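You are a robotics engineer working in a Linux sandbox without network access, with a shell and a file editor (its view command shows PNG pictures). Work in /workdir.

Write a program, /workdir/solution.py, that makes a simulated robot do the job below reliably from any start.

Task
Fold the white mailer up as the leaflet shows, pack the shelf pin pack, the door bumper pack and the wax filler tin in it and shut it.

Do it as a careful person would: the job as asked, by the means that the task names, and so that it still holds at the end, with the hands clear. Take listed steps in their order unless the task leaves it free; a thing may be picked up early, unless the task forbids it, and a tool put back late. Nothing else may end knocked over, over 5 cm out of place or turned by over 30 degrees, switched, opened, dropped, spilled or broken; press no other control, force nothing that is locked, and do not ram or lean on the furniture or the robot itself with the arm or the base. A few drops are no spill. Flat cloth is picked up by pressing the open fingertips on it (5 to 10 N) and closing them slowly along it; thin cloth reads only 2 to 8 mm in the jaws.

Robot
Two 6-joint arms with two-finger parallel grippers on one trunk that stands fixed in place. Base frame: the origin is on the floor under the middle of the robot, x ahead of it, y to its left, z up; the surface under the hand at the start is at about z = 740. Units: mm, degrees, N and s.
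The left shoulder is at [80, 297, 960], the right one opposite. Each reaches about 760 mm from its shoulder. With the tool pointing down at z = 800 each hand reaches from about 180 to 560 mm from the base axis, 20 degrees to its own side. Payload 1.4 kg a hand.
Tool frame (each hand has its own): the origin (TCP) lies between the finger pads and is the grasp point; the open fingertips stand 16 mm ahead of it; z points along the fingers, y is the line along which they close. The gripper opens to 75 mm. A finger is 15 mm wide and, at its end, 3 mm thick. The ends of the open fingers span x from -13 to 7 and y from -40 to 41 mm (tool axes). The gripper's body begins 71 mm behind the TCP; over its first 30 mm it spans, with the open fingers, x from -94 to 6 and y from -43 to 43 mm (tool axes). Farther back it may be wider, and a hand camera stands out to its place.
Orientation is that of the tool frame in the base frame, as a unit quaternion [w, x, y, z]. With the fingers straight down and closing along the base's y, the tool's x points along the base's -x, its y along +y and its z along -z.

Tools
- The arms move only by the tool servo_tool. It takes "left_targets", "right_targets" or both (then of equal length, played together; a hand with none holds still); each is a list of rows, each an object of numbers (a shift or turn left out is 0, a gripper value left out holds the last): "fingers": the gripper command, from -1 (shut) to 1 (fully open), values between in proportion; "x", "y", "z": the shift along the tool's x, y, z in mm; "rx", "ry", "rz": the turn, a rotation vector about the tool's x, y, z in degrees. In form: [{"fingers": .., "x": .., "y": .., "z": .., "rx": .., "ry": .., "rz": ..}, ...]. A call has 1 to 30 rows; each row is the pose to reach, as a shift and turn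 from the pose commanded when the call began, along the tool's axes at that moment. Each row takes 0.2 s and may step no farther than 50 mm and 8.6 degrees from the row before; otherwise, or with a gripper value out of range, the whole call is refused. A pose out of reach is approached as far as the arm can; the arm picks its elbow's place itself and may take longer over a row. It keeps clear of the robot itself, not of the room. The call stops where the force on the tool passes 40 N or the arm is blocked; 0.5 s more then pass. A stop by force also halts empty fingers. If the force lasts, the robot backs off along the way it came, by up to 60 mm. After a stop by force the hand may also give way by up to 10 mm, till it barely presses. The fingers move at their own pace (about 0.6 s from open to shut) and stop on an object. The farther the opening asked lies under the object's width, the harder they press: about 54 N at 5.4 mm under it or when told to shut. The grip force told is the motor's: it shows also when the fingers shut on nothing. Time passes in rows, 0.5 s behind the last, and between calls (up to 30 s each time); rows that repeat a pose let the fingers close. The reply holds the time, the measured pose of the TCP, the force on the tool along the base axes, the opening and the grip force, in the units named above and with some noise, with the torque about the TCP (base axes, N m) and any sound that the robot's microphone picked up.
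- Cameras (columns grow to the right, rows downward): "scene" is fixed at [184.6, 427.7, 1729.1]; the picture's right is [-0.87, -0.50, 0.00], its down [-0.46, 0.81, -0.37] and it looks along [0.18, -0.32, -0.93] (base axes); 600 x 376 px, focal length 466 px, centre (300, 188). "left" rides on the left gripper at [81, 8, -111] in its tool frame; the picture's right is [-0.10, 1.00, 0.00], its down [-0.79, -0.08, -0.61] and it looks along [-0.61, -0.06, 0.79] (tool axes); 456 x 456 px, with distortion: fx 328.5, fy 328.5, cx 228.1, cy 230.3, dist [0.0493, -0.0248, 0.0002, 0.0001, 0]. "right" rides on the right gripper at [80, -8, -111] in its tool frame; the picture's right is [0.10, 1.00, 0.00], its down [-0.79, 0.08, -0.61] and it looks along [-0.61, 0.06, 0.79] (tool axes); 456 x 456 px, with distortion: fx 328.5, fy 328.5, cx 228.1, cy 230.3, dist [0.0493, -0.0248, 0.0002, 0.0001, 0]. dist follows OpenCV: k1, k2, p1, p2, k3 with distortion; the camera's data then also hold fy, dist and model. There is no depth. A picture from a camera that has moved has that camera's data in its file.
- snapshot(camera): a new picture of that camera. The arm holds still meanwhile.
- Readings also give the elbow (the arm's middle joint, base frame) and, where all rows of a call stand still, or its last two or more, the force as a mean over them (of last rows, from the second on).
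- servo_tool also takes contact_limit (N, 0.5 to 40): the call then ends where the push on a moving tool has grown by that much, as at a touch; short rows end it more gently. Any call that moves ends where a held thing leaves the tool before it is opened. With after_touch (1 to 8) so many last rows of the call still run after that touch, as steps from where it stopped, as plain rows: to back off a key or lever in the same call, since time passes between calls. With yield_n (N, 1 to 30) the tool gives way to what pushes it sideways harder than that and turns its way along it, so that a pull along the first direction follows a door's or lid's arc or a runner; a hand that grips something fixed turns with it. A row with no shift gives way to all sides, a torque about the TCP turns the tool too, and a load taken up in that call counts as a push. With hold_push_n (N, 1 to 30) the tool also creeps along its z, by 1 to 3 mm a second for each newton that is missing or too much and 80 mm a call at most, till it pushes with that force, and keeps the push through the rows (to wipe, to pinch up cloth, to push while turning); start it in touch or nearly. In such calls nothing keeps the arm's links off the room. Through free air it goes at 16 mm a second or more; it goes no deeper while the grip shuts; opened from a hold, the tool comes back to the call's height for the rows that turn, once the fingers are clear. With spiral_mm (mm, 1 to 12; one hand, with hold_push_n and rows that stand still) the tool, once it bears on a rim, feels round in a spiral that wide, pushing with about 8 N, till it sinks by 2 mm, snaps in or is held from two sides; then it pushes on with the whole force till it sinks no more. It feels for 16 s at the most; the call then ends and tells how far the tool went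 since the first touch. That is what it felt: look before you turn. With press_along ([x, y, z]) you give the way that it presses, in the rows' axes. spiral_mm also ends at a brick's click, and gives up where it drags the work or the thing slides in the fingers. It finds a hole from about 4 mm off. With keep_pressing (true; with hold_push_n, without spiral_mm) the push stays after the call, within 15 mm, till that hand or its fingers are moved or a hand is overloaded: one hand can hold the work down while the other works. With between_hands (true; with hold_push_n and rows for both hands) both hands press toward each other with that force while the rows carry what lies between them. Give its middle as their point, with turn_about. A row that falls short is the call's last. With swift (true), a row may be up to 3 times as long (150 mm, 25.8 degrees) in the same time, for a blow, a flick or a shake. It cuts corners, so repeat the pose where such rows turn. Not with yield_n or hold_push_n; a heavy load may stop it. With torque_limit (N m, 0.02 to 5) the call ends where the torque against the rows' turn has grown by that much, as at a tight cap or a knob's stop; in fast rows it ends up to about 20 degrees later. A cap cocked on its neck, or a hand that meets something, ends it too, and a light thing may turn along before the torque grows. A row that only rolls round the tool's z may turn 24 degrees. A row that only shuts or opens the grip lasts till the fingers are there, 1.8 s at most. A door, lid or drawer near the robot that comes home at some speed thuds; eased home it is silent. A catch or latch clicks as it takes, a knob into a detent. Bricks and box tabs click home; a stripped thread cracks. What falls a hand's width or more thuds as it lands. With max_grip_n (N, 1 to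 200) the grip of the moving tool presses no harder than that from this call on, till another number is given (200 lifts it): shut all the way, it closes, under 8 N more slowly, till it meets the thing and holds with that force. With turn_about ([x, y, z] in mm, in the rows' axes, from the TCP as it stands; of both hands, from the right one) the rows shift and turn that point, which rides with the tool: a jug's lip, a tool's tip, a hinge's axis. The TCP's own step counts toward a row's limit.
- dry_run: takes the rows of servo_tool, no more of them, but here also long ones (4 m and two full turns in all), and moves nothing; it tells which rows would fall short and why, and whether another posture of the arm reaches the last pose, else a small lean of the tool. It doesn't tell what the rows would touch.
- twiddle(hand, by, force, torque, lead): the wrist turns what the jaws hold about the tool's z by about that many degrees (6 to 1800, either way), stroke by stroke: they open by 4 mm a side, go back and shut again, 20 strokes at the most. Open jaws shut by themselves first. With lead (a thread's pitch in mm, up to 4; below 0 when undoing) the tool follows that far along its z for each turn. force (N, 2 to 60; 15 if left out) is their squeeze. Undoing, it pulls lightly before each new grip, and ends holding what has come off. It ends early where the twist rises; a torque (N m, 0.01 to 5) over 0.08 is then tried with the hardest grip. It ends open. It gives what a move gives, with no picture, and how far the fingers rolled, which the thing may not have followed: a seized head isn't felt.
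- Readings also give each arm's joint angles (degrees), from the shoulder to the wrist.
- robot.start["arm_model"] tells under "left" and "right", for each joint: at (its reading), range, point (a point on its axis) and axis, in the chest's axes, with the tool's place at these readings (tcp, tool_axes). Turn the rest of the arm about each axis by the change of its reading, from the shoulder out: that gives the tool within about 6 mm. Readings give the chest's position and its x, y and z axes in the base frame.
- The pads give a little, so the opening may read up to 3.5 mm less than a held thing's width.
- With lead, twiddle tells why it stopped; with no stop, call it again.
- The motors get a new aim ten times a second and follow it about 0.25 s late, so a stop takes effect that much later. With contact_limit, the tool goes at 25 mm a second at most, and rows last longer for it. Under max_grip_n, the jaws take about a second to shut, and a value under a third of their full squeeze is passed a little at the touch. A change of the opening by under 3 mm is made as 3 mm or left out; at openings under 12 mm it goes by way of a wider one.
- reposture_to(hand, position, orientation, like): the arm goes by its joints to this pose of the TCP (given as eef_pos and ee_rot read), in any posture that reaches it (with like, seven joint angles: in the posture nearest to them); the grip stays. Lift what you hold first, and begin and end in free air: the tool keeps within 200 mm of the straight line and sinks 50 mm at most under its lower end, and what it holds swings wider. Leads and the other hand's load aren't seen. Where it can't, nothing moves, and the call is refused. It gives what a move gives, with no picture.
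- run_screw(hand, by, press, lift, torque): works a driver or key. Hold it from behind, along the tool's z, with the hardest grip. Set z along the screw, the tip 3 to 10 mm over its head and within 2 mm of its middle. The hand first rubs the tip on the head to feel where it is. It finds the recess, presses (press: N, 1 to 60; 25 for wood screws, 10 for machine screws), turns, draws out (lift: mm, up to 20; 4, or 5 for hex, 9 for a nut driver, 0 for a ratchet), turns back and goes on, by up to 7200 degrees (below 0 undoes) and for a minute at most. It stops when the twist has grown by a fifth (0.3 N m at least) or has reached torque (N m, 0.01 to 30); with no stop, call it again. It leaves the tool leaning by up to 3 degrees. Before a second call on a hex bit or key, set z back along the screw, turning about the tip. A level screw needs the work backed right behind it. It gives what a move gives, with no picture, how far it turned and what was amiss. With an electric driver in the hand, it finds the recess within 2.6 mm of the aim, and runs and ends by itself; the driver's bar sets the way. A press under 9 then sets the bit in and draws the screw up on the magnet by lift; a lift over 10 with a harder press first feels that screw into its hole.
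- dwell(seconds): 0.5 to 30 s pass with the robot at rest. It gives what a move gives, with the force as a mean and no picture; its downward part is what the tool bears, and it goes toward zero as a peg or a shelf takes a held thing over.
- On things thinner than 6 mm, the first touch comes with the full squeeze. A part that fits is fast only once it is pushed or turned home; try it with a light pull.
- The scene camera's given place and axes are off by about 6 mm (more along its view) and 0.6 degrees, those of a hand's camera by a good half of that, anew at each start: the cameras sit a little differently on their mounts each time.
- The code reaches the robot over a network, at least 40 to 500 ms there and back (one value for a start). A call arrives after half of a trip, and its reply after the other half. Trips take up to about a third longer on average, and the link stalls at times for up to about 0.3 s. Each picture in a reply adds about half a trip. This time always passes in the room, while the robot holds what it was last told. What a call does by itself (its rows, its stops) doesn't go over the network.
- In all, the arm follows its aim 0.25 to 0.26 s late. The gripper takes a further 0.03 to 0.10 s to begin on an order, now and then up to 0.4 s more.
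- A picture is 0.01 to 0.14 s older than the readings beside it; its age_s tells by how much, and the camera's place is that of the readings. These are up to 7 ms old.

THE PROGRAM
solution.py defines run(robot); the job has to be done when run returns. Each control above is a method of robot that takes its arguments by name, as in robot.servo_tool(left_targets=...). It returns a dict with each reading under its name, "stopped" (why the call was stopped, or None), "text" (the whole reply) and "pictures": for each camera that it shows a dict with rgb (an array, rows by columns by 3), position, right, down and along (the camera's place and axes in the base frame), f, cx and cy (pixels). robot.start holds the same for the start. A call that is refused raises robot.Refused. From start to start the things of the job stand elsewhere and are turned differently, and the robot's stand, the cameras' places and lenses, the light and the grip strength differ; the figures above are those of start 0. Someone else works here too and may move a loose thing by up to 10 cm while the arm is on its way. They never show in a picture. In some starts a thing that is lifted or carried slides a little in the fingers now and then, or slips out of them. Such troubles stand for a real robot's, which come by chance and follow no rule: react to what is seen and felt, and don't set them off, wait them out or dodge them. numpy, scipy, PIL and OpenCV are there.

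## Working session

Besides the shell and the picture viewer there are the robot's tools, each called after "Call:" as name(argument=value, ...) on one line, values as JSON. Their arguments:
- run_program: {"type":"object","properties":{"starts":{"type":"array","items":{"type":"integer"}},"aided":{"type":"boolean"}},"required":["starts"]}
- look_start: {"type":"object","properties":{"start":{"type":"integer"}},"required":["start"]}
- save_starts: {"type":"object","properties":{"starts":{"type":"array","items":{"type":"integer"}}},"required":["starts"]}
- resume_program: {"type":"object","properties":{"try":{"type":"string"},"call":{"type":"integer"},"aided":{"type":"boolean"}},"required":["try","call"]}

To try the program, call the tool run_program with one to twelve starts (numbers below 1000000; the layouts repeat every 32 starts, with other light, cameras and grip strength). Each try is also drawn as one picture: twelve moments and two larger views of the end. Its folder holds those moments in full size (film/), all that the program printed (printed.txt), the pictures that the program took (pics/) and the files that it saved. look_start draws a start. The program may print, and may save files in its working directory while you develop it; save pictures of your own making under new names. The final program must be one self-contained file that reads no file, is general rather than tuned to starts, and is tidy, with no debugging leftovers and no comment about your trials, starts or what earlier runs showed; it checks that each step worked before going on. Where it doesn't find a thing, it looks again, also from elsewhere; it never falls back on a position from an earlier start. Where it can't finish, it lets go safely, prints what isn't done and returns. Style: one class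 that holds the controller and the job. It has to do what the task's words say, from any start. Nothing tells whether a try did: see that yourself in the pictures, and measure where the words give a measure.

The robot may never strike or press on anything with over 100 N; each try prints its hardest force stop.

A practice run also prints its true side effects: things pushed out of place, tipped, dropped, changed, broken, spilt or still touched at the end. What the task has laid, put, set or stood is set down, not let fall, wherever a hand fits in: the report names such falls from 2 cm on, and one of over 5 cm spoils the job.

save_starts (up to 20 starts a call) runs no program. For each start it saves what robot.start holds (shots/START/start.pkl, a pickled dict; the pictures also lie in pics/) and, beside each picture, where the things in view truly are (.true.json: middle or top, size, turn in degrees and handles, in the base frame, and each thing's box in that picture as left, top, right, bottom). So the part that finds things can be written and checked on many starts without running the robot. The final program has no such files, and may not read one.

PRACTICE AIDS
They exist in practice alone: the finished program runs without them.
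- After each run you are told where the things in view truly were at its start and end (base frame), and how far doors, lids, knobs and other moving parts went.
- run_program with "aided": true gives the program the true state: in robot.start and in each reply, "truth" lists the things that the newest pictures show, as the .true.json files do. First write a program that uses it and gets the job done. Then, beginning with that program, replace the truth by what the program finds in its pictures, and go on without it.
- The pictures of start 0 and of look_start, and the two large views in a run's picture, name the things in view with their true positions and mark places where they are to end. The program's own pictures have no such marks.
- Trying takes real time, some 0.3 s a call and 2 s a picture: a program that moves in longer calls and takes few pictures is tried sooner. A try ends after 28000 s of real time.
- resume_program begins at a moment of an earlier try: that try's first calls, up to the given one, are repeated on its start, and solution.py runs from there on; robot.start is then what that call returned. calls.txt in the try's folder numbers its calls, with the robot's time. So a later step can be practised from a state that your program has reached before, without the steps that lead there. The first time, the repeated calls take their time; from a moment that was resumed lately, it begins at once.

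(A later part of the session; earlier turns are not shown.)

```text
truly, at the start (base frame, mm): white mailer middle [443.0, 181.0, 741.0], turned 18.0 degrees; shelf pin pack middle [458.0, -64.0, 749.0], turned 51.0 degrees; white mailer inside top [442.0, 184.0, 743.0], turned 18.0 degrees; door bumper pack middle [559.0, -52.0, 748.0], turned 41.0 degrees; wax filler tin middle [337.0, -95.0, 749.0], turned -14.0 degrees; spin cap middle [320.0, -511.0, 755.0], turned 0.0 degrees; spin cap middle [320.0, -445.0, 755.0], turned 0.0 degrees; white mailer left outer wall middle [323.0, 141.0, 741.0], turned to -0.0 degrees (shut 90.0, open 0.0); white mailer left back ear middle [302.0, 231.0, 741.0], turned to 0.0 degrees (shut 90.0, open 0.0); white mailer left wall top middle [289.0, 129.0, 741.0], turned to 0.0 degrees (shut 90.0, open 0.0); white mailer back wall middle [413.0, 270.0, 741.0], turned to -0.0 degrees (shut 90.0, open 0.0); white mailer left inner wall middle [256.0, 118.0, 741.0], turned to -0.0 degrees (shut 90.0, open 0.0); white mailer left front ear middle [361.0, 56.0, 741.0], turned to -0.0 degrees (shut 90.0, open 0.0); blue square tile middle [335.0, -350.0, 745.0], turned -90.0 degrees; white mailer front wall middle [472.0, 92.0, 741.0], turned to 0.0 degrees (shut 90.0, open 0.0); yellow square tile middle [413.0, -350.0, 745.0], turned -90.0 degrees
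truly, at the end (base frame, mm): spin cap middle [320.0, -511.0, 755.0], turned 0.0 degrees; spin cap middle [320.0, -445.0, 755.0], turned 0.0 degrees; blue square tile middle [335.0, -350.0, 745.0], turned -90.0 degrees; yellow square tile middle [413.0, -350.0, 745.0], turned -90.0 degrees; teal oblong tile middle [345.0, -735.0, 745.0], turned 0.0 degrees; setting board middle [505.0, -545.0, 766.0], turned -90.0 degrees; black liner middle [450.0, -280.0, 747.0], turned 0.0 degrees; yellow square tile middle [491.0, -350.0, 745.0], turned -90.0 degrees; black liner middle [450.0, -235.0, 747.0], turned 0.0 degrees; white oblong tile middle [345.0, -813.0, 745.0], turned 0.0 degrees; white oblong tile middle [473.0, -735.0, 745.0], turned 0.0 degrees
truly, parts that move: white mailer left outer wall turns from 90 (shut) to 0 (open) degrees: -0 at the start, -0.1 to 90.4 on the way, 89.7 at the end; white mailer left back ear turns from 90 (shut) to 0 (open) degrees: 0 at the start, 0 to 153.5 on the way, 89.6 at the end; white mailer left wall top turns from 90 (shut) to 0 (open) degrees: 0 at the start, -0.5 to 81.1 on the way, 77.5 at the end; white mailer back wall turns from 90 (shut) to 0 (open) degrees: -0 at the start, -0.4 to 91.7 on the way, 91.2 at the end; white mailer left inner wall turns from 90 (shut) to 0 (open) degrees: -0 at the start, -0 to 139.3 on the way, 101.7 at the end; white mailer left front ear turns from 90 (shut) to 0 (open) degrees: -0 at the start, -37.4 to 153.6 on the way, 89.6 at the end; white mailer front wall turns from 90 (shut) to 0 (open) degrees: 0 at the start, 0 to 150.7 on the way, 89.2 at the end; white mailer left lid wing turns from 90 (shut) to 0 (open) degrees: 0 at the start, -1.1 to 150 on the way, 89.1 at the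 end

start 188: the program ran to its end; ended at 1130 s after 602 calls; force stops 0; side effects: none; picture: runs/058_start188/film.png
truly, at the start (base frame, mm): white mailer middle [383.0, 93.0, 741.0], turned -84.0 degrees; shelf pin pack middle [497.0, -212.0, 749.0], turned 143.0 degrees; white mailer inside top [387.0, 93.0, 743.0], turned -84.0 degrees; door bumper pack middle [647.0, -149.0, 748.0], turned -135.0 degrees; wax filler tin middle [355.0, -234.0, 749.0], turned -4.0 degrees; white mailer front wall middle [290.0, 83.0, 741.0], turned to 0.0 degrees (shut 90.0, open 0.0); white mailer left front ear middle [278.0, 200.0, 741.0], turned to -0.0 degrees (shut 90.0, open 0.0); white mailer right front ear middle [304.0, -34.0, 741.0], turned to -0.0 degrees (shut 90.0, open 0.0); white mailer left outer wall middle [369.0, 218.0, 741.0], turned to 0.0 degrees (shut 90.0, open 0.0); white mailer right outer wall middle [397.0, -32.0, 741.0], turned to 0.0 degrees (shut 90.0, open 0.0); white mailer back wall middle [477.0, 103.0, 741.0], turned to -0.0 degrees (shut 90.0, open 0.0); white mailer left wall top middle [365.0, 254.0, 741.0], turned to 0.0 degrees (shut 90.0, open 0.0); white mailer right wall top middle [401.0, -68.0, 741.0], turned to 0.0 degrees (shut 90.0, open 0.0); white mailer left back ear middle [462.0, 220.0, 741.0], turned to 0.0 degrees (shut 90.0, open 0.0); white mailer right back ear middle [488.0, -14.0, 741.0], turned to 0.0 degrees (shut 90.0, open 0.0); white mailer left inner wall middle [362.0, 289.0, 741.0], turned to 0.0 degrees (shut 90.0, open 0.0)
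truly, at the end (base frame, mm): spin cap middle [320.0, -545.0, 755.0], turned 0.0 degrees; blue square tile middle [335.0, -450.0, 745.0], turned -90.0 degrees; spin cap middle [320.0, -611.0, 755.0], turned 0.0 degrees; yellow square tile middle [413.0, -450.0, 745.0], turned -90.0 degrees; black liner middle [450.0, -380.0, 747.0], turned 0.0 degrees; black liner middle [450.0, -335.0, 747.0], turned 0.0 degrees; yellow square tile middle [491.0, -450.0, 745.0], turned -90.0 degrees; setting board middle [505.0, -645.0, 766.0], turned -90.0 degrees; teal oblong tile middle [345.0, -835.0, 745.0], turned 0.0 degrees; blue square tile middle [569.0, -450.0, 745.0], turned -90.0 degrees
truly, parts that move: white mailer front wall turns from 90 (shut) to 0 (open) degrees: 0 at the start, 0 to 152 on the way, 89.3 at the end; white mailer left front ear turns from 90 (shut) to 0 (open) degrees: -0 at the start, -42.6 to 153.7 on the way, 89.6 at the end; white mailer right front ear turns from 90 (shut) to 0 (open) degrees: -0 at the start, -42.6 to 153 on the way, 89.5 at the end; white mailer left outer wall turns from 90 (shut) to 0 (open) degrees: 0 at the start, -0.1 to 90.4 on the way, 89.6 at the end; white mailer right outer wall turns from 90 (shut) to 0 (open) degrees: 0 at the start, -2.1 to 90.4 on the way, 89.6 at the end; white mailer back wall turns from 90 (shut) to 0 (open) degrees: -0 at the start, -0.4 to 91.2 on the way, 91.2 at the end; white mailer left wall top turns from 90 (shut) to 0 (open) degrees: 0 at the start, -0.4 to 83.7 on the way, 80.9 at the end; white mailer right wall top turns from 90 (shut) to 0 (open) degrees: 0 at the start, -0.3 to 85 on the way, 82.2 at the end

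start 189: the program ran to its end; ended at 1068 s after 667 calls; force stops 1, the hardest at 40 N; side effects: none; picture: runs/058_start189/film.png
truly, at the start (base frame, mm): white mailer middle [462.0, 302.0, 741.0], turned -123.0 degrees; shelf pin pack middle [681.0, -37.0, 749.0], turned -171.0 degrees; white mailer inside top [465.0, 300.0, 743.0], turned -123.0 degrees; door bumper pack middle [489.0, 47.0, 748.0], turned 53.0 degrees; wax filler tin middle [456.0, -56.0, 749.0], turned 19.0 degrees; spin cap middle [370.0, -411.0, 755.0], turned 0.0 degrees; spin cap middle [370.0, -345.0, 755.0], turned 0.0 degrees; white mailer front wall middle [383.0, 353.0, 741.0], turned to 0.0 degrees (shut 90.0, open 0.0); white mailer right front ear middle [320.0, 253.0, 741.0], turned to -0.0 degrees (shut 90.0, open 0.0); white mailer right outer wall middle [393.0, 196.0, 741.0], turned to 0.0 degrees (shut 90.0, open 0.0); white mailer left front ear middle [448.0, 451.0, 741.0], turned to -0.0 degrees (shut 90.0, open 0.0); white mailer right wall top middle [374.0, 166.0, 741.0], turned to 0.0 degrees (shut 90.0, open 0.0); blue square tile middle [385.0, -250.0, 745.0], turned -90.0 degrees; white mailer right inner wall middle [355.0, 136.0, 741.0], turned to 0.0 degrees (shut 90.0, open 0.0); white mailer left outer wall middle [530.0, 408.0, 741.0], turned to 0.0 degrees (shut 90.0, open 0.0); white mailer back wall middle [541.0, 251.0, 741.0], turned to -0.0 degrees (shut 90.0, open 0.0)
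truly, at the end (base frame, mm): spin cap middle [370.0, -411.0, 755.0], turned 0.0 degrees; spin cap middle [370.0, -345.0, 755.0], turned 0.0 degrees; teal oblong tile middle [395.0, -635.0, 745.0], turned 0.0 degrees; white oblong tile middle [395.0, -713.0, 745.0], turned 0.0 degrees; blue square tile middle [385.0, -250.0, 745.0], turned -90.0 degrees; white oblong tile middle [523.0, -635.0, 745.0], turned 0.0 degrees; yellow square tile middle [463.0, -250.0, 745.0], turned -90.0 degrees; setting board middle [555.0, -445.0, 766.0], turned -90.0 degrees
truly, parts that move: white mailer front wall turns from 90 (shut) to 0 (open) degrees: 0 at the start, 0 to 149.6 on the way, 89.3 at the end; white mailer right front ear turns from 90 (shut) to 0 (open) degrees: -0 at the start, -32.9 to 145.1 on the way, 89.6 at the end; white mailer right outer wall turns from 90 (shut) to 0 (open) degrees: 0 at the start, -5.8 to 90.4 on the way, 89.7 at the end; white mailer left front ear turns from 90 (shut) to 0 (open) degrees: -0 at the start, -32.9 to 150 on the way, 89.6 at the end; white mailer right wall top turns from 90 (shut) to 0 (open) degrees: 0 at the start, -0.3 to 82.6 on the way, 79.9 at the end; white mailer right inner wall turns from 90 (shut) to 0 (open) degrees: 0 at the start, 0 to 136.4 on the way, 99.4 at the end; white mailer left outer wall turns from 90 (shut) to 0 (open) degrees: 0 at the start, -0.2 to 90.5 on the way, 89.7 at the end; white mailer back wall turns from 90 (shut) to 0 (open) degrees: -0 at the start, -0.2 to 91.3 on the way, 91.2 at the end

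start 190: the program ran to its end; ended at 945 s after 569 calls; force stops 0; side effects: none; picture: runs/058_start190/film.png
truly, at the start (base frame, mm): white mailer middle [321.0, 85.0, 741.0], turned -103.0 degrees; shelf pin pack middle [410.0, -210.0, 749.0], turned 120.0 degrees; white mailer inside top [325.0, 84.0, 743.0], turned -103.0 degrees; door bumper pack middle [581.0, -145.0, 748.0], turned 97.0 degrees; wax filler tin middle [260.0, -222.0, 749.0], turned 83.0 degrees; white mailer front wall middle [230.0, 105.0, 741.0], turned to 0.0 degrees (shut 90.0, open 0.0); white mailer right front ear middle [204.0, -9.0, 741.0], turned to -0.0 degrees (shut 90.0, open 0.0); white mailer right outer wall middle [293.0, -38.0, 741.0], turned to 0.0 degrees (shut 90.0, open 0.0); white mailer right wall top middle [285.0, -73.0, 741.0], turned to 0.0 degrees (shut 90.0, open 0.0); white mailer back wall middle [413.0, 64.0, 741.0], turned to -0.0 degrees (shut 90.0, open 0.0); white mailer right back ear middle [385.0, -51.0, 741.0], turned to 0.0 degrees (shut 90.0, open 0.0); white mailer left front ear middle [257.0, 220.0, 741.0], turned to -0.0 degrees (shut 90.0, open 0.0); white mailer left outer wall middle [349.0, 207.0, 741.0], turned to 0.0 degrees (shut 90.0, open 0.0); white mailer right inner wall middle [277.0, -108.0, 741.0], turned to 0.0 degrees (shut 90.0, open 0.0); white mailer left wall top middle [357.0, 242.0, 741.0], turned to 0.0 degrees (shut 90.0, open 0.0); white mailer left back ear middle [437.0, 178.0, 741.0], turned to 0.0 degrees (shut 90.0, open 0.0)
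truly, at the end (base frame, mm): spin cap middle [270.0, -495.0, 755.0], turned 0.0 degrees; spin cap middle [270.0, -561.0, 755.0], turned 0.0 degrees; blue square tile middle [285.0, -400.0, 745.0], turned -90.0 degrees; yellow square tile middle [363.0, -400.0, 745.0], turned -90.0 degrees; black liner middle [400.0, -330.0, 747.0], turned 0.0 degrees; yellow square tile middle [441.0, -400.0, 745.0], turned -90.0 degrees; setting board middle [455.0, -595.0, 766.0], turned -90.0 degrees; black liner middle [400.0, -285.0, 747.0], turned 0.0 degrees; teal oblong tile middle [295.0, -785.0, 745.0], turned 0.0 degrees; blue square tile middle [519.0, -400.0, 745.0], turned -90.0 degrees; white oblong tile middle [423.0, -785.0, 745.0], turned 0.0 degrees; white oblong tile middle [295.0, -863.0, 745.0], turned 0.0 degrees
truly, parts that move: white mailer front wall turns from 90 (shut) to 0 (open) degrees: 0 at the start, -0.1 to 150 on the way, 89.3 at the end; white mailer right front ear turns from 90 (shut) to 0 (open) degrees: -0 at the start, -34.6 to 153.5 on the way, 89.6 at the end; white mailer right outer wall turns from 90 (shut) to 0 (open) degrees: 0 at the start, -2 to 90.4 on the way, 89.7 at the end; white mailer right wall top turns from 90 (shut) to 0 (open) degrees: 0 at the start, -0.2 to 81.3 on the way, 78.7 at the end; white mailer back wall turns from 90 (shut) to 0 (open) degrees: -0 at the start, -0.4 to 91.2 on the way, 91.2 at the end; white mailer right back ear turns from 90 (shut) to 0 (open) degrees: 0 at the start, 0 to 155.1 on the way, 89.6 at the end; white mailer left front ear turns from 90 (shut) to 0 (open) degrees: -0 at the start, -34.6 to 153.2 on the way, 89.6 at the end; white mailer left outer wall turns from 90 (shut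) to 0 (open) degrees: 0 at the start, -0.1 to 90.5 on the way, 89.7 at the end

start 191: the program ran to its end; ended at 1071 s after 586 calls; force stops 0; side effects: none; picture: runs/058_start191/film.png
truly, at the start (base frame, mm): white mailer middle [365.0, 203.0, 741.0], turned -77.0 degrees; shelf pin pack middle [431.0, -122.0, 749.0], turned 3.0 degrees; white mailer inside top [369.0, 204.0, 743.0], turned -77.0 degrees; door bumper pack middle [585.0, -14.0, 748.0], turned -33.0 degrees; wax filler tin middle [311.0, -108.0, 749.0], turned -83.0 degrees; white mailer front wall middle [274.0, 182.0, 741.0], turned to 0.0 degrees (shut 90.0, open 0.0); white mailer right front ear middle [301.0, 68.0, 741.0], turned to -0.0 degrees (shut 90.0, open 0.0); white mailer right outer wall middle [393.0, 80.0, 741.0], turned to 0.0 degrees (shut 90.0, open 0.0); white mailer left front ear middle [249.0, 297.0, 741.0], turned to -0.0 degrees (shut 90.0, open 0.0); black liner middle [450.0, -185.0, 747.0], turned 0.0 degrees; white mailer right inner wall middle [409.0, 11.0, 741.0], turned to 0.0 degrees (shut 90.0, open 0.0); white mailer right wall top middle [401.0, 45.0, 741.0], turned to 0.0 degrees (shut 90.0, open 0.0); white mailer left outer wall middle [337.0, 326.0, 741.0], turned to 0.0 degrees (shut 90.0, open 0.0); white mailer back wall middle [457.0, 224.0, 741.0], turned to -0.0 degrees (shut 90.0, open 0.0); black liner middle [450.0, -230.0, 747.0], turned 0.0 degrees; blue square tile middle [335.0, -300.0, 745.0], turned -90.0 degrees
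truly, at the end (base frame, mm): spin cap middle [320.0, -461.0, 755.0], turned 0.0 degrees; spin cap middle [320.0, -395.0, 755.0], turned 0.0 degrees; blue square tile middle [335.0, -300.0, 745.0], turned -90.0 degrees; teal oblong tile middle [345.0, -685.0, 745.0], turned 0.0 degrees; yellow square tile middle [413.0, -300.0, 745.0], turned -90.0 degrees; white oblong tile middle [345.0, -763.0, 745.0], turned 0.0 degrees; setting board middle [505.0, -495.0, 766.0], turned -90.0 degrees; yellow square tile middle [491.0, -300.0, 745.0], turned -90.0 degrees; black liner middle [450.0, -230.0, 747.0], turned 0.0 degrees
truly, parts that move: white mailer front wall turns from 90 (shut) to 0 (open) degrees: 0 at the start, 0 to 151.1 on the way, 89.3 at the end; white mailer right front ear turns from 90 (shut) to 0 (open) degrees: -0 at the start, -39 to 153.1 on the way, 89.5 at the end; white mailer right outer wall turns from 90 (shut) to 0 (open) degrees: 0 at the start, -3.2 to 90.4 on the way, 89.6 at the end; white mailer left front ear turns from 90 (shut) to 0 (open) degrees: -0 at the start, -39 to 153.6 on the way, 89.6 at the end; white mailer right inner wall turns from 90 (shut) to 0 (open) degrees: 0 at the start, 0 to 140.2 on the way, 94.3 at the end; white mailer right wall top turns from 90 (shut) to 0 (open) degrees: 0 at the start, -0.2 to 87.8 on the way, 85.1 at the end; white mailer left outer wall turns from 90 (shut) to 0 (open) degrees: 0 at the start, -0.2 to 90.4 on the way, 89.7 at the end; white mailer back wall turns from 90 (shut) to 0 (open) degrees: -0 at the start, -0.4 to 91.4 on the way, 91.2 at the end

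start 192: the program ran to its end; ended at 1062 s after 637 calls; force stops 0; side effects: none; picture: runs/058_start192/film.png
truly, at the start (base frame, mm): white mailer middle [386.0, 249.0, 741.0], turned -96.0 degrees; shelf pin pack middle [338.0, -136.0, 749.0], turned 88.0 degrees; white mailer inside top [390.0, 249.0, 743.0], turned -96.0 degrees; door bumper pack middle [306.0, 1.0, 748.0], turned -98.0 degrees; wax filler tin middle [428.0, -44.0, 749.0], turned 5.0 degrees; spin cap middle [270.0, -395.0, 755.0], turned 0.0 degrees; spin cap middle [270.0, -461.0, 755.0], turned 0.0 degrees; blue square tile middle [285.0, -300.0, 745.0], turned -90.0 degrees; white mailer front wall middle [293.0, 259.0, 741.0], turned to 0.0 degrees (shut 90.0, open 0.0); yellow square tile middle [363.0, -300.0, 745.0], turned -90.0 degrees; white mailer left front ear middle [306.0, 376.0, 741.0], turned to -0.0 degrees (shut 90.0, open 0.0); white mailer left outer wall middle [399.0, 375.0, 741.0], turned to 0.0 degrees (shut 90.0, open 0.0); yellow square tile middle [441.0, -300.0, 745.0], turned -90.0 degrees; setting board middle [455.0, -495.0, 766.0], turned -90.0 degrees; white mailer right front ear middle [281.0, 142.0, 741.0], turned to -0.0 degrees (shut 90.0, open 0.0); white mailer back wall middle [479.0, 240.0, 741.0], turned to -0.0 degrees (shut 90.0, open 0.0)
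truly, at the end (base frame, mm): spin cap middle [270.0, -461.0, 755.0], turned 0.0 degrees; spin cap middle [270.0, -395.0, 755.0], turned 0.0 degrees; blue square tile middle [285.0, -300.0, 745.0], turned -90.0 degrees; teal oblong tile middle [295.0, -685.0, 745.0], turned 0.0 degrees; yellow square tile middle [363.0, -300.0, 745.0], turned -90.0 degrees; setting board middle [455.0, -495.0, 766.0], turned -90.0 degrees; white oblong tile middle [295.0, -763.0, 745.0], turned 0.0 degrees; white oblong tile middle [423.0, -685.0, 745.0], turned 0.0 degrees; yellow square tile middle [441.0, -300.0, 745.0], turned -90.0 degrees; black liner middle [400.0, -230.0, 747.0], turned 0.0 degrees; black liner middle [400.0, -185.0, 747.0], turned 0.0 degrees; blue square tile middle [519.0, -300.0, 745.0], turned -90.0 degrees
truly, parts that move: white mailer front wall turns from 90 (shut) to 0 (open) degrees: 0 at the start, 0 to 150.8 on the way, 89.3 at the end; white mailer left front ear turns from 90 (shut) to 0 (open) degrees: -0 at the start, -38 to 153.8 on the way, 89.6 at the end; white mailer left outer wall turns from 90 (shut) to 0 (open) degrees: 0 at the start, -0.1 to 90.4 on the way, 89.7 at the end; white mailer right front ear turns from 90 (shut) to 0 (open) degrees: -0 at the start, -38 to 153 on the way, 89.6 at the end; white mailer back wall turns from 90 (shut) to 0 (open) degrees: -0 at the start, -0.4 to 91.1 on the way, 91.1 at the end; white mailer left wall top turns from 90 (shut) to 0 (open) degrees: 0 at the start, -0.3 to 82.5 on the way, 79.2 at the end; white mailer left inner wall turns from 90 (shut) to 0 (open) degrees: 0 at the start, 0 to 137.3 on the way, 100.1 at the end; white mailer right outer wall turns from 90 (shut) to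 0 (open) degrees: 0 at the start, -3.5 to 90.5 on the way, 89.7 at the end

start 193: the program ran to its end; ended at 1248 s after 628 calls; force stops 1, the hardest at 40 N; side effects: none; picture: runs/058_start193/film.png
truly, at the start (base frame, mm): white mailer middle [377.0, 117.0, 741.0], turned -64.0 degrees; shelf pin pack middle [639.0, -49.0, 749.0], turned -152.0 degrees; white mailer inside top [381.0, 118.0, 743.0], turned -64.0 degrees; door bumper pack middle [555.0, -133.0, 748.0], turned 21.0 degrees; wax filler tin middle [351.0, -133.0, 749.0], turned 63.0 degrees; white mailer left front ear middle [243.0, 181.0, 741.0], turned to -0.0 degrees (shut 90.0, open 0.0); white mailer left outer wall middle [322.0, 230.0, 741.0], turned to 0.0 degrees (shut 90.0, open 0.0); white mailer front wall middle [293.0, 75.0, 741.0], turned to 0.0 degrees (shut 90.0, open 0.0); white mailer left wall top middle [306.0, 262.0, 741.0], turned to 0.0 degrees (shut 90.0, open 0.0); white mailer left inner wall middle [291.0, 294.0, 741.0], turned to 0.0 degrees (shut 90.0, open 0.0); white mailer right front ear middle [346.0, -30.0, 741.0], turned to -0.0 degrees (shut 90.0, open 0.0); white mailer left back ear middle [409.0, 263.0, 741.0], turned to 0.0 degrees (shut 90.0, open 0.0); white mailer back wall middle [462.0, 158.0, 741.0], turned to -0.0 degrees (shut 90.0, open 0.0); black liner middle [450.0, -235.0, 747.0], turned 0.0 degrees; white mailer right inner wall middle [464.0, -61.0, 741.0], turned to 0.0 degrees (shut 90.0, open 0.0); white mailer right wall top middle [448.0, -29.0, 741.0], turned to 0.0 degrees (shut 90.0, open 0.0)
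truly, at the end (base frame, mm): spin cap middle [320.0, -511.0, 755.0], turned 0.0 degrees; spin cap middle [320.0, -445.0, 755.0], turned 0.0 degrees; blue square tile middle [335.0, -350.0, 745.0], turned -90.0 degrees; yellow square tile middle [413.0, -350.0, 745.0], turned -90.0 degrees; teal oblong tile middle [345.0, -735.0, 745.0], turned 0.0 degrees; setting board middle [505.0, -545.0, 766.0], turned -90.0 degrees; yellow square tile middle [491.0, -350.0, 745.0], turned -90.0 degrees; black liner middle [450.0, -280.0, 747.0], turned 0.0 degrees; white oblong tile middle [345.0, -813.0, 745.0], turned 0.0 degrees; black liner middle [450.0, -235.0, 747.0], turned 0.0 degrees; white oblong tile middle [473.0, -735.0, 745.0], turned 0.0 degrees
truly, parts that move: white mailer left front ear turns from 90 (shut) to 0 (open) degrees: -0 at the start, -44.2 to 154.1 on the way, 89.6 at the end; white mailer left outer wall turns from 90 (shut) to 0 (open) degrees: 0 at the start, -0.1 to 90.4 on the way, 89.7 at the end; white mailer front wall turns from 90 (shut) to 0 (open) degrees: 0 at the start, 0 to 152.4 on the way, 89.4 at the end; white mailer left wall top turns from 90 (shut) to 0 (open) degrees: 0 at the start, -0.3 to 80.4 on the way, 78 at the end; white mailer left inner wall turns from 90 (shut) to 0 (open) degrees: 0 at the start, 0 to 139.7 on the way, 101.3 at the end; white mailer right front ear turns from 90 (shut) to 0 (open) degrees: -0 at the start, -44.2 to 153.2 on the way, 89.6 at the end; white mailer left back ear turns from 90 (shut) to 0 (open) degrees: 0 at the start, 0 to 153.3 on the way, 89.6 at the end; white mailer back wall turns from 90 (shut) to 0 (open) degrees: -0 at the start, -0.3 to 91.2 on the way, 91 at the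 end

start 194: the program ran to its end; ended at 1329 s after 613 calls; force stops 0; side effects: none; picture: runs/058_start194/film.png
truly, at the start (base frame, mm): white mailer middle [385.0, 131.0, 741.0], turned -88.0 degrees; shelf pin pack middle [647.0, -148.0, 749.0], turned -142.0 degrees; white mailer inside top [389.0, 132.0, 743.0], turned -88.0 degrees; door bumper pack middle [521.0, -132.0, 748.0], turned -54.0 degrees; wax filler tin middle [406.0, -170.0, 749.0], turned -44.0 degrees; black liner middle [450.0, -235.0, 747.0], turned 0.0 degrees; white mailer right inner wall middle [393.0, -66.0, 741.0], turned to 0.0 degrees (shut 90.0, open 0.0); black liner middle [450.0, -280.0, 747.0], turned 0.0 degrees; white mailer right wall top middle [391.0, -30.0, 741.0], turned to 0.0 degrees (shut 90.0, open 0.0); white mailer front wall middle [291.0, 127.0, 741.0], turned to 0.0 degrees (shut 90.0, open 0.0); white mailer right outer wall middle [390.0, 5.0, 741.0], turned to 0.0 degrees (shut 90.0, open 0.0); blue square tile middle [335.0, -350.0, 745.0], turned -90.0 degrees; yellow square tile middle [413.0, -350.0, 745.0], turned -90.0 degrees; white mailer right front ear middle [297.0, 10.0, 741.0], turned to -0.0 degrees (shut 90.0, open 0.0); white mailer left front ear middle [287.0, 245.0, 741.0], turned to -0.0 degrees (shut 90.0, open 0.0); yellow square tile middle [491.0, -350.0, 745.0], turned -90.0 degrees
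truly, at the end (base frame, mm): spin cap middle [320.0, -511.0, 755.0], turned 0.0 degrees; spin cap middle [320.0, -445.0, 755.0], turned 0.0 degrees; blue square tile middle [335.0, -350.0, 745.0], turned -90.0 degrees; yellow square tile middle [413.0, -350.0, 745.0], turned -90.0 degrees; teal oblong tile middle [345.0, -735.0, 745.0], turned 0.0 degrees; setting board middle [505.0, -545.0, 766.0], turned -90.0 degrees; yellow square tile middle [491.0, -350.0, 745.0], turned -90.0 degrees; black liner middle [450.0, -280.0, 747.0], turned 0.0 degrees; white oblong tile middle [345.0, -813.0, 745.0], turned 0.0 degrees; black liner middle [450.0, -235.0, 747.0], turned 0.0 degrees; white oblong tile middle [473.0, -735.0, 745.0], turned 0.0 degrees
truly, parts that move: white mailer right inner wall turns from 90 (shut) to 0 (open) degrees: 0 at the start, 0 to 137.5 on the way, 97.9 at the end; white mailer right wall top turns from 90 (shut) to 0 (open) degrees: 0 at the start, -0.4 to 84.3 on the way, 81.4 at the end; white mailer front wall turns from 90 (shut) to 0 (open) degrees: 0 at the start, 0 to 149.5 on the way, 89.3 at the end; white mailer right outer wall turns from 90 (shut) to 0 (open) degrees: 0 at the start, -2.7 to 90.4 on the way, 89.6 at the end; white mailer right front ear turns from 90 (shut) to 0 (open) degrees: -0 at the start, -32.3 to 153.6 on the way, 89.6 at the end; white mailer left front ear turns from 90 (shut) to 0 (open) degrees: -0 at the start, -32.3 to 153.2 on the way, 89.6 at the end; white mailer left inner wall turns from 90 (shut) to 0 (open) degrees: 0 at the start, 0 to 136.5 on the way, 99.5 at the end; white mailer left wall top turns from 90 (shut) to 0 (open) degrees: 0 at the start, -0.3 to 82.8 on the way, 79.8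 at the end

start 195: the program ran to its end; ended at 944 s after 570 calls; force stops 0; side effects: none; picture: runs/058_start195/film.png
truly, at the start (base frame, mm): white mailer middle [333.0, 212.0, 741.0], turned -89.0 degrees; shelf pin pack middle [434.0, -118.0, 749.0], turned -75.0 degrees; white mailer inside top [337.0, 212.0, 743.0], turned -89.0 degrees; door bumper pack middle [235.0, -15.0, 748.0], turned 176.0 degrees; wax filler tin middle [268.0, -110.0, 749.0], turned -49.0 degrees; white mailer back wall middle [427.0, 213.0, 741.0], turned to -0.0 degrees (shut 90.0, open 0.0); white mailer left back ear middle [425.0, 330.0, 741.0], turned to 0.0 degrees (shut 90.0, open 0.0); white mailer left outer wall middle [332.0, 338.0, 741.0], turned to 0.0 degrees (shut 90.0, open 0.0); white mailer right inner wall middle [335.0, 15.0, 741.0], turned to 0.0 degrees (shut 90.0, open 0.0); white mailer right back ear middle [427.0, 96.0, 741.0], turned to 0.0 degrees (shut 90.0, open 0.0); white mailer front wall middle [239.0, 211.0, 741.0], turned to 0.0 degrees (shut 90.0, open 0.0); white mailer lid middle [520.0, 214.0, 741.0], turned to -0.0 degrees (shut 90.0, open 0.0); white mailer right outer wall middle [334.0, 86.0, 741.0], turned to 0.0 degrees (shut 90.0, open 0.0); white mailer right wall top middle [335.0, 50.0, 741.0], turned to 0.0 degrees (shut 90.0, open 0.0); white mailer left wall top middle [331.0, 374.0, 741.0], turned to 0.0 degrees (shut 90.0, open 0.0); white mailer right front ear middle [242.0, 94.0, 741.0], turned to -0.0 degrees (shut 90.0, open 0.0)
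truly, at the end (base frame, mm): spin cap middle [270.0, -461.0, 755.0], turned 0.0 degrees; spin cap middle [270.0, -395.0, 755.0], turned 0.0 degrees; blue square tile middle [285.0, -300.0, 745.0], turned -90.0 degrees; teal oblong tile middle [295.0, -685.0, 745.0], turned 0.0 degrees; yellow square tile middle [363.0, -300.0, 745.0], turned -90.0 degrees; setting board middle [455.0, -495.0, 766.0], turned -90.0 degrees; white oblong tile middle [295.0, -763.0, 745.0], turned 0.0 degrees; white oblong tile middle [423.0, -685.0, 745.0], turned 0.0 degrees; yellow square tile middle [441.0, -300.0, 745.0], turned -90.0 degrees; black liner middle [400.0, -230.0, 747.0], turned 0.0 degrees; black liner middle [400.0, -185.0, 747.0], turned 0.0 degrees; blue square tile middle [519.0, -300.0, 745.0], turned -90.0 degrees
truly, parts that move: white mailer back wall turns from 90 (shut) to 0 (open) degrees: -0 at the start, -0.4 to 91.2 on the way, 91.2 at the end; white mailer left back ear turns from 90 (shut) to 0 (open) degrees: 0 at the start, 0 to 153.6 on the way, 89.6 at the end; white mailer left outer wall turns from 90 (shut) to 0 (open) degrees: 0 at the start, -0.1 to 90.5 on the way, 89.7 at the end; white mailer right inner wall turns from 90 (shut) to 0 (open) degrees: 0 at the start, 0 to 137.5 on the way, 102.5 at the end; white mailer right back ear turns from 90 (shut) to 0 (open) degrees: 0 at the start, 0 to 154.4 on the way, 89.6 at the end; white mailer front wall turns from 90 (shut) to 0 (open) degrees: 0 at the start, 0 to 150.8 on the way, 89.3 at the end; white mailer lid turns from 90 (shut) to 0 (open) degrees: -0 at the start, -7.2 to 91.1 on the way, 91.1 at the end; white mailer right outer wall turns from 90 (shut) to 0 (open) degrees: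 0 at the start, -2.8 to 90.5 on the way, 89.7 at the end
```

```bash
cd /workdir && ls && wc -l src/*.py
```

```text
__pycache__
b.sh
chk.py
ctl.py
dry.pkl
e1.py
ed.py
edge.pkl
ex
final_057.py
geo.py
hit.pkl
k.pkl
kin.py
last.sh
lay.py
lib.py
log.py
log.txt
lookstat.py
mk.py
mk.sh
montage.py
moved.py
off.py
pics
reg.py
rp.py
rs.py
runs
shots
sim.py
simall.sh
solution.py
spots.sh
src
src_049
src_050
src_051
src_052
src_053
src_054
src_055
src_056
src_057
src_058
st.py
start0
sumlog.py
t1.py
t10.py
t11.py
t12.py
t13.py
t14.py
t15.py
t16.py
t17.py
t18.py
t19.py
t2.py
t20.py
t21.py
t22.py
t3.py
t4.py
t5.py
t50.py
t51.py
t52.py
t53.py
t54.py
t55.py
t56.py
t57.py
t58.py
t59.py
t6.py
t60.py
t61.py
t62.py
t63.py
t7.py
t8.py
t9.py
tail.py
v
vis0.py
   215 src/a_math.py
   139 src/a_sight.py
   279 src/b_motion.py
   373 src/c_vision.py
   471 src/d_steps.py
    93 src/dev.py
   193 src/e_pack.py
   223 src/f_lid.py
  1986 total
```

```bash
cd /workdir && ls runs | grep 058 && for d in runs/058_start*; do echo "$d: $(grep -c . $d/log.txt) $(grep '^==' $d/log.txt | tr '\n' ' ' | cut -c1-260)"; done
```

```text
058_start1003
058_start1011
058_start186
058_start187
058_start188
058_start189
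058_start190
058_start191
058_start192
058_start193
058_start194
058_start195
runs/058_start1003: 174 == calibrate [0] t=0 == clear [39] t=60 == turn [39] t=60 == front [83] t=126 == carry [146] t=237 == front_ears [154] t=252 == crease_sides [185] t=316 == back_ears [227] t=389 == left_side [319] t=550 == right_side [388] t=663 
runs/058_start1011: 222 == calibrate [0] t=0 == clear [40] t=69 == turn [40] t=69 == front [83] t=139 == carry [127] t=228 == front_ears [135] t=245 == crease_sides [168] t=328 == back_ears [209] t=410 == left_side [302] t=597 == right_side [378] t=743 == pack [423] t=831 == wings [5
runs/058_start186: 215 == calibrate [0] t=0 == clear [40] t=59 == turn [50] t=80 == front [81] t=127 == carry [127] t=211 == front_ears [135] t=226 == crease_sides [167] t=297 == back_ears [210] t=374 == left_side [300] t=538 == right_side [377] t=669 == pack [420] t=747 == wings [5
runs/058_start187: 201 == calibrate [0] t=0 == clear [39] t=62 == turn [58] t=88 == front [72] t=109 == carry [114] t=185 == front_ears [122] t=200 == crease_sides [153] t=263 == back_ears [195] t=335 == left_side [286] t=495 == right_side [357] t=612 == pack [397] t=681 == wings [4
runs/058_start188: 204 == calibrate [0] t=0 == clear [39] t=66 == turn [39] t=66 == front [69] t=116 == carry [132] t=236 == front_ears [140] t=252 == crease_sides [173] t=332 == back_ears [214] t=411 == left_side [305] t=590 == right_side [371] t=713 == pack [411] t=790 == wings [4
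runs/058_start189: 232 == calibrate [0] t=0 == clear [39] t=57 == turn [97] t=144 == front [141] t=202 == carry [186] t=278 == front_ears [194] t=292 == crease_sides [234] t=366 == back_ears [274] t=435 == left_side [362] t=590 == right_side [429] t=698 == pack [469] t=767 == wings 
runs/058_start190: 195 == calibrate [0] t=0 == clear [38] t=57 == turn [38] t=57 == front [69] t=108 == carry [114] t=186 == front_ears [122] t=199 == crease_sides [153] t=261 == back_ears [193] t=330 == left_side [284] t=486 == right_side [350] t=592 == pack [392] t=667 == wings [4
runs/058_start191: 194 == calibrate [0] t=0 == clear [39] t=72 == turn [58] t=106 == front [88] t=150 == carry [133] t=234 == front_ears [141] t=249 == crease_sides [173] t=323 == back_ears [214] t=400 == left_side [306] t=573 == right_side [371] t=690 == pack [410] t=761 == wings [
runs/058_start192: 212 == calibrate [0] t=0 == clear [39] t=59 == turn [75] t=112 == front [118] t=168 == carry [179] t=277 == front_ears [187] t=291 == crease_sides [218] t=356 == back_ears [260] t=429 == left_side [352] t=593 == right_side [420] t=705 == pack [459] t=773 == wings 
runs/058_start193: 214 == calibrate [0] t=0 == clear [39] t=69 == turn [52] t=100 == front [114] t=204 == carry [170] t=326 == front_ears [178] t=342 == crease_sides [211] t=425 == back_ears [252] t=509 == left_side [345] t=699 == right_side [412] t=830 == pack [450] t=906 == wings 
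runs/058_start194: 217 == calibrate [0] t=0 == clear [39] t=79 == turn [39] t=79 == front [69] t=142 == carry [115] t=243 == front_ears [123] t=260 == crease_sides [154] t=340 == back_ears [194] t=429 == left_side [285] t=632 == right_side [358] t=793 == pack [398] t=880 == wings [5
runs/058_start195: 191 == calibrate [0] t=0 == clear [39] t=57 == turn [39] t=57 == front [69] t=97 == carry [113] t=174 == front_ears [121] t=188 == crease_sides [153] t=255 == back_ears [198] t=327 == left_side [287] t=482 == right_side [356] t=595 == pack [395] t=666 == wings [46
```

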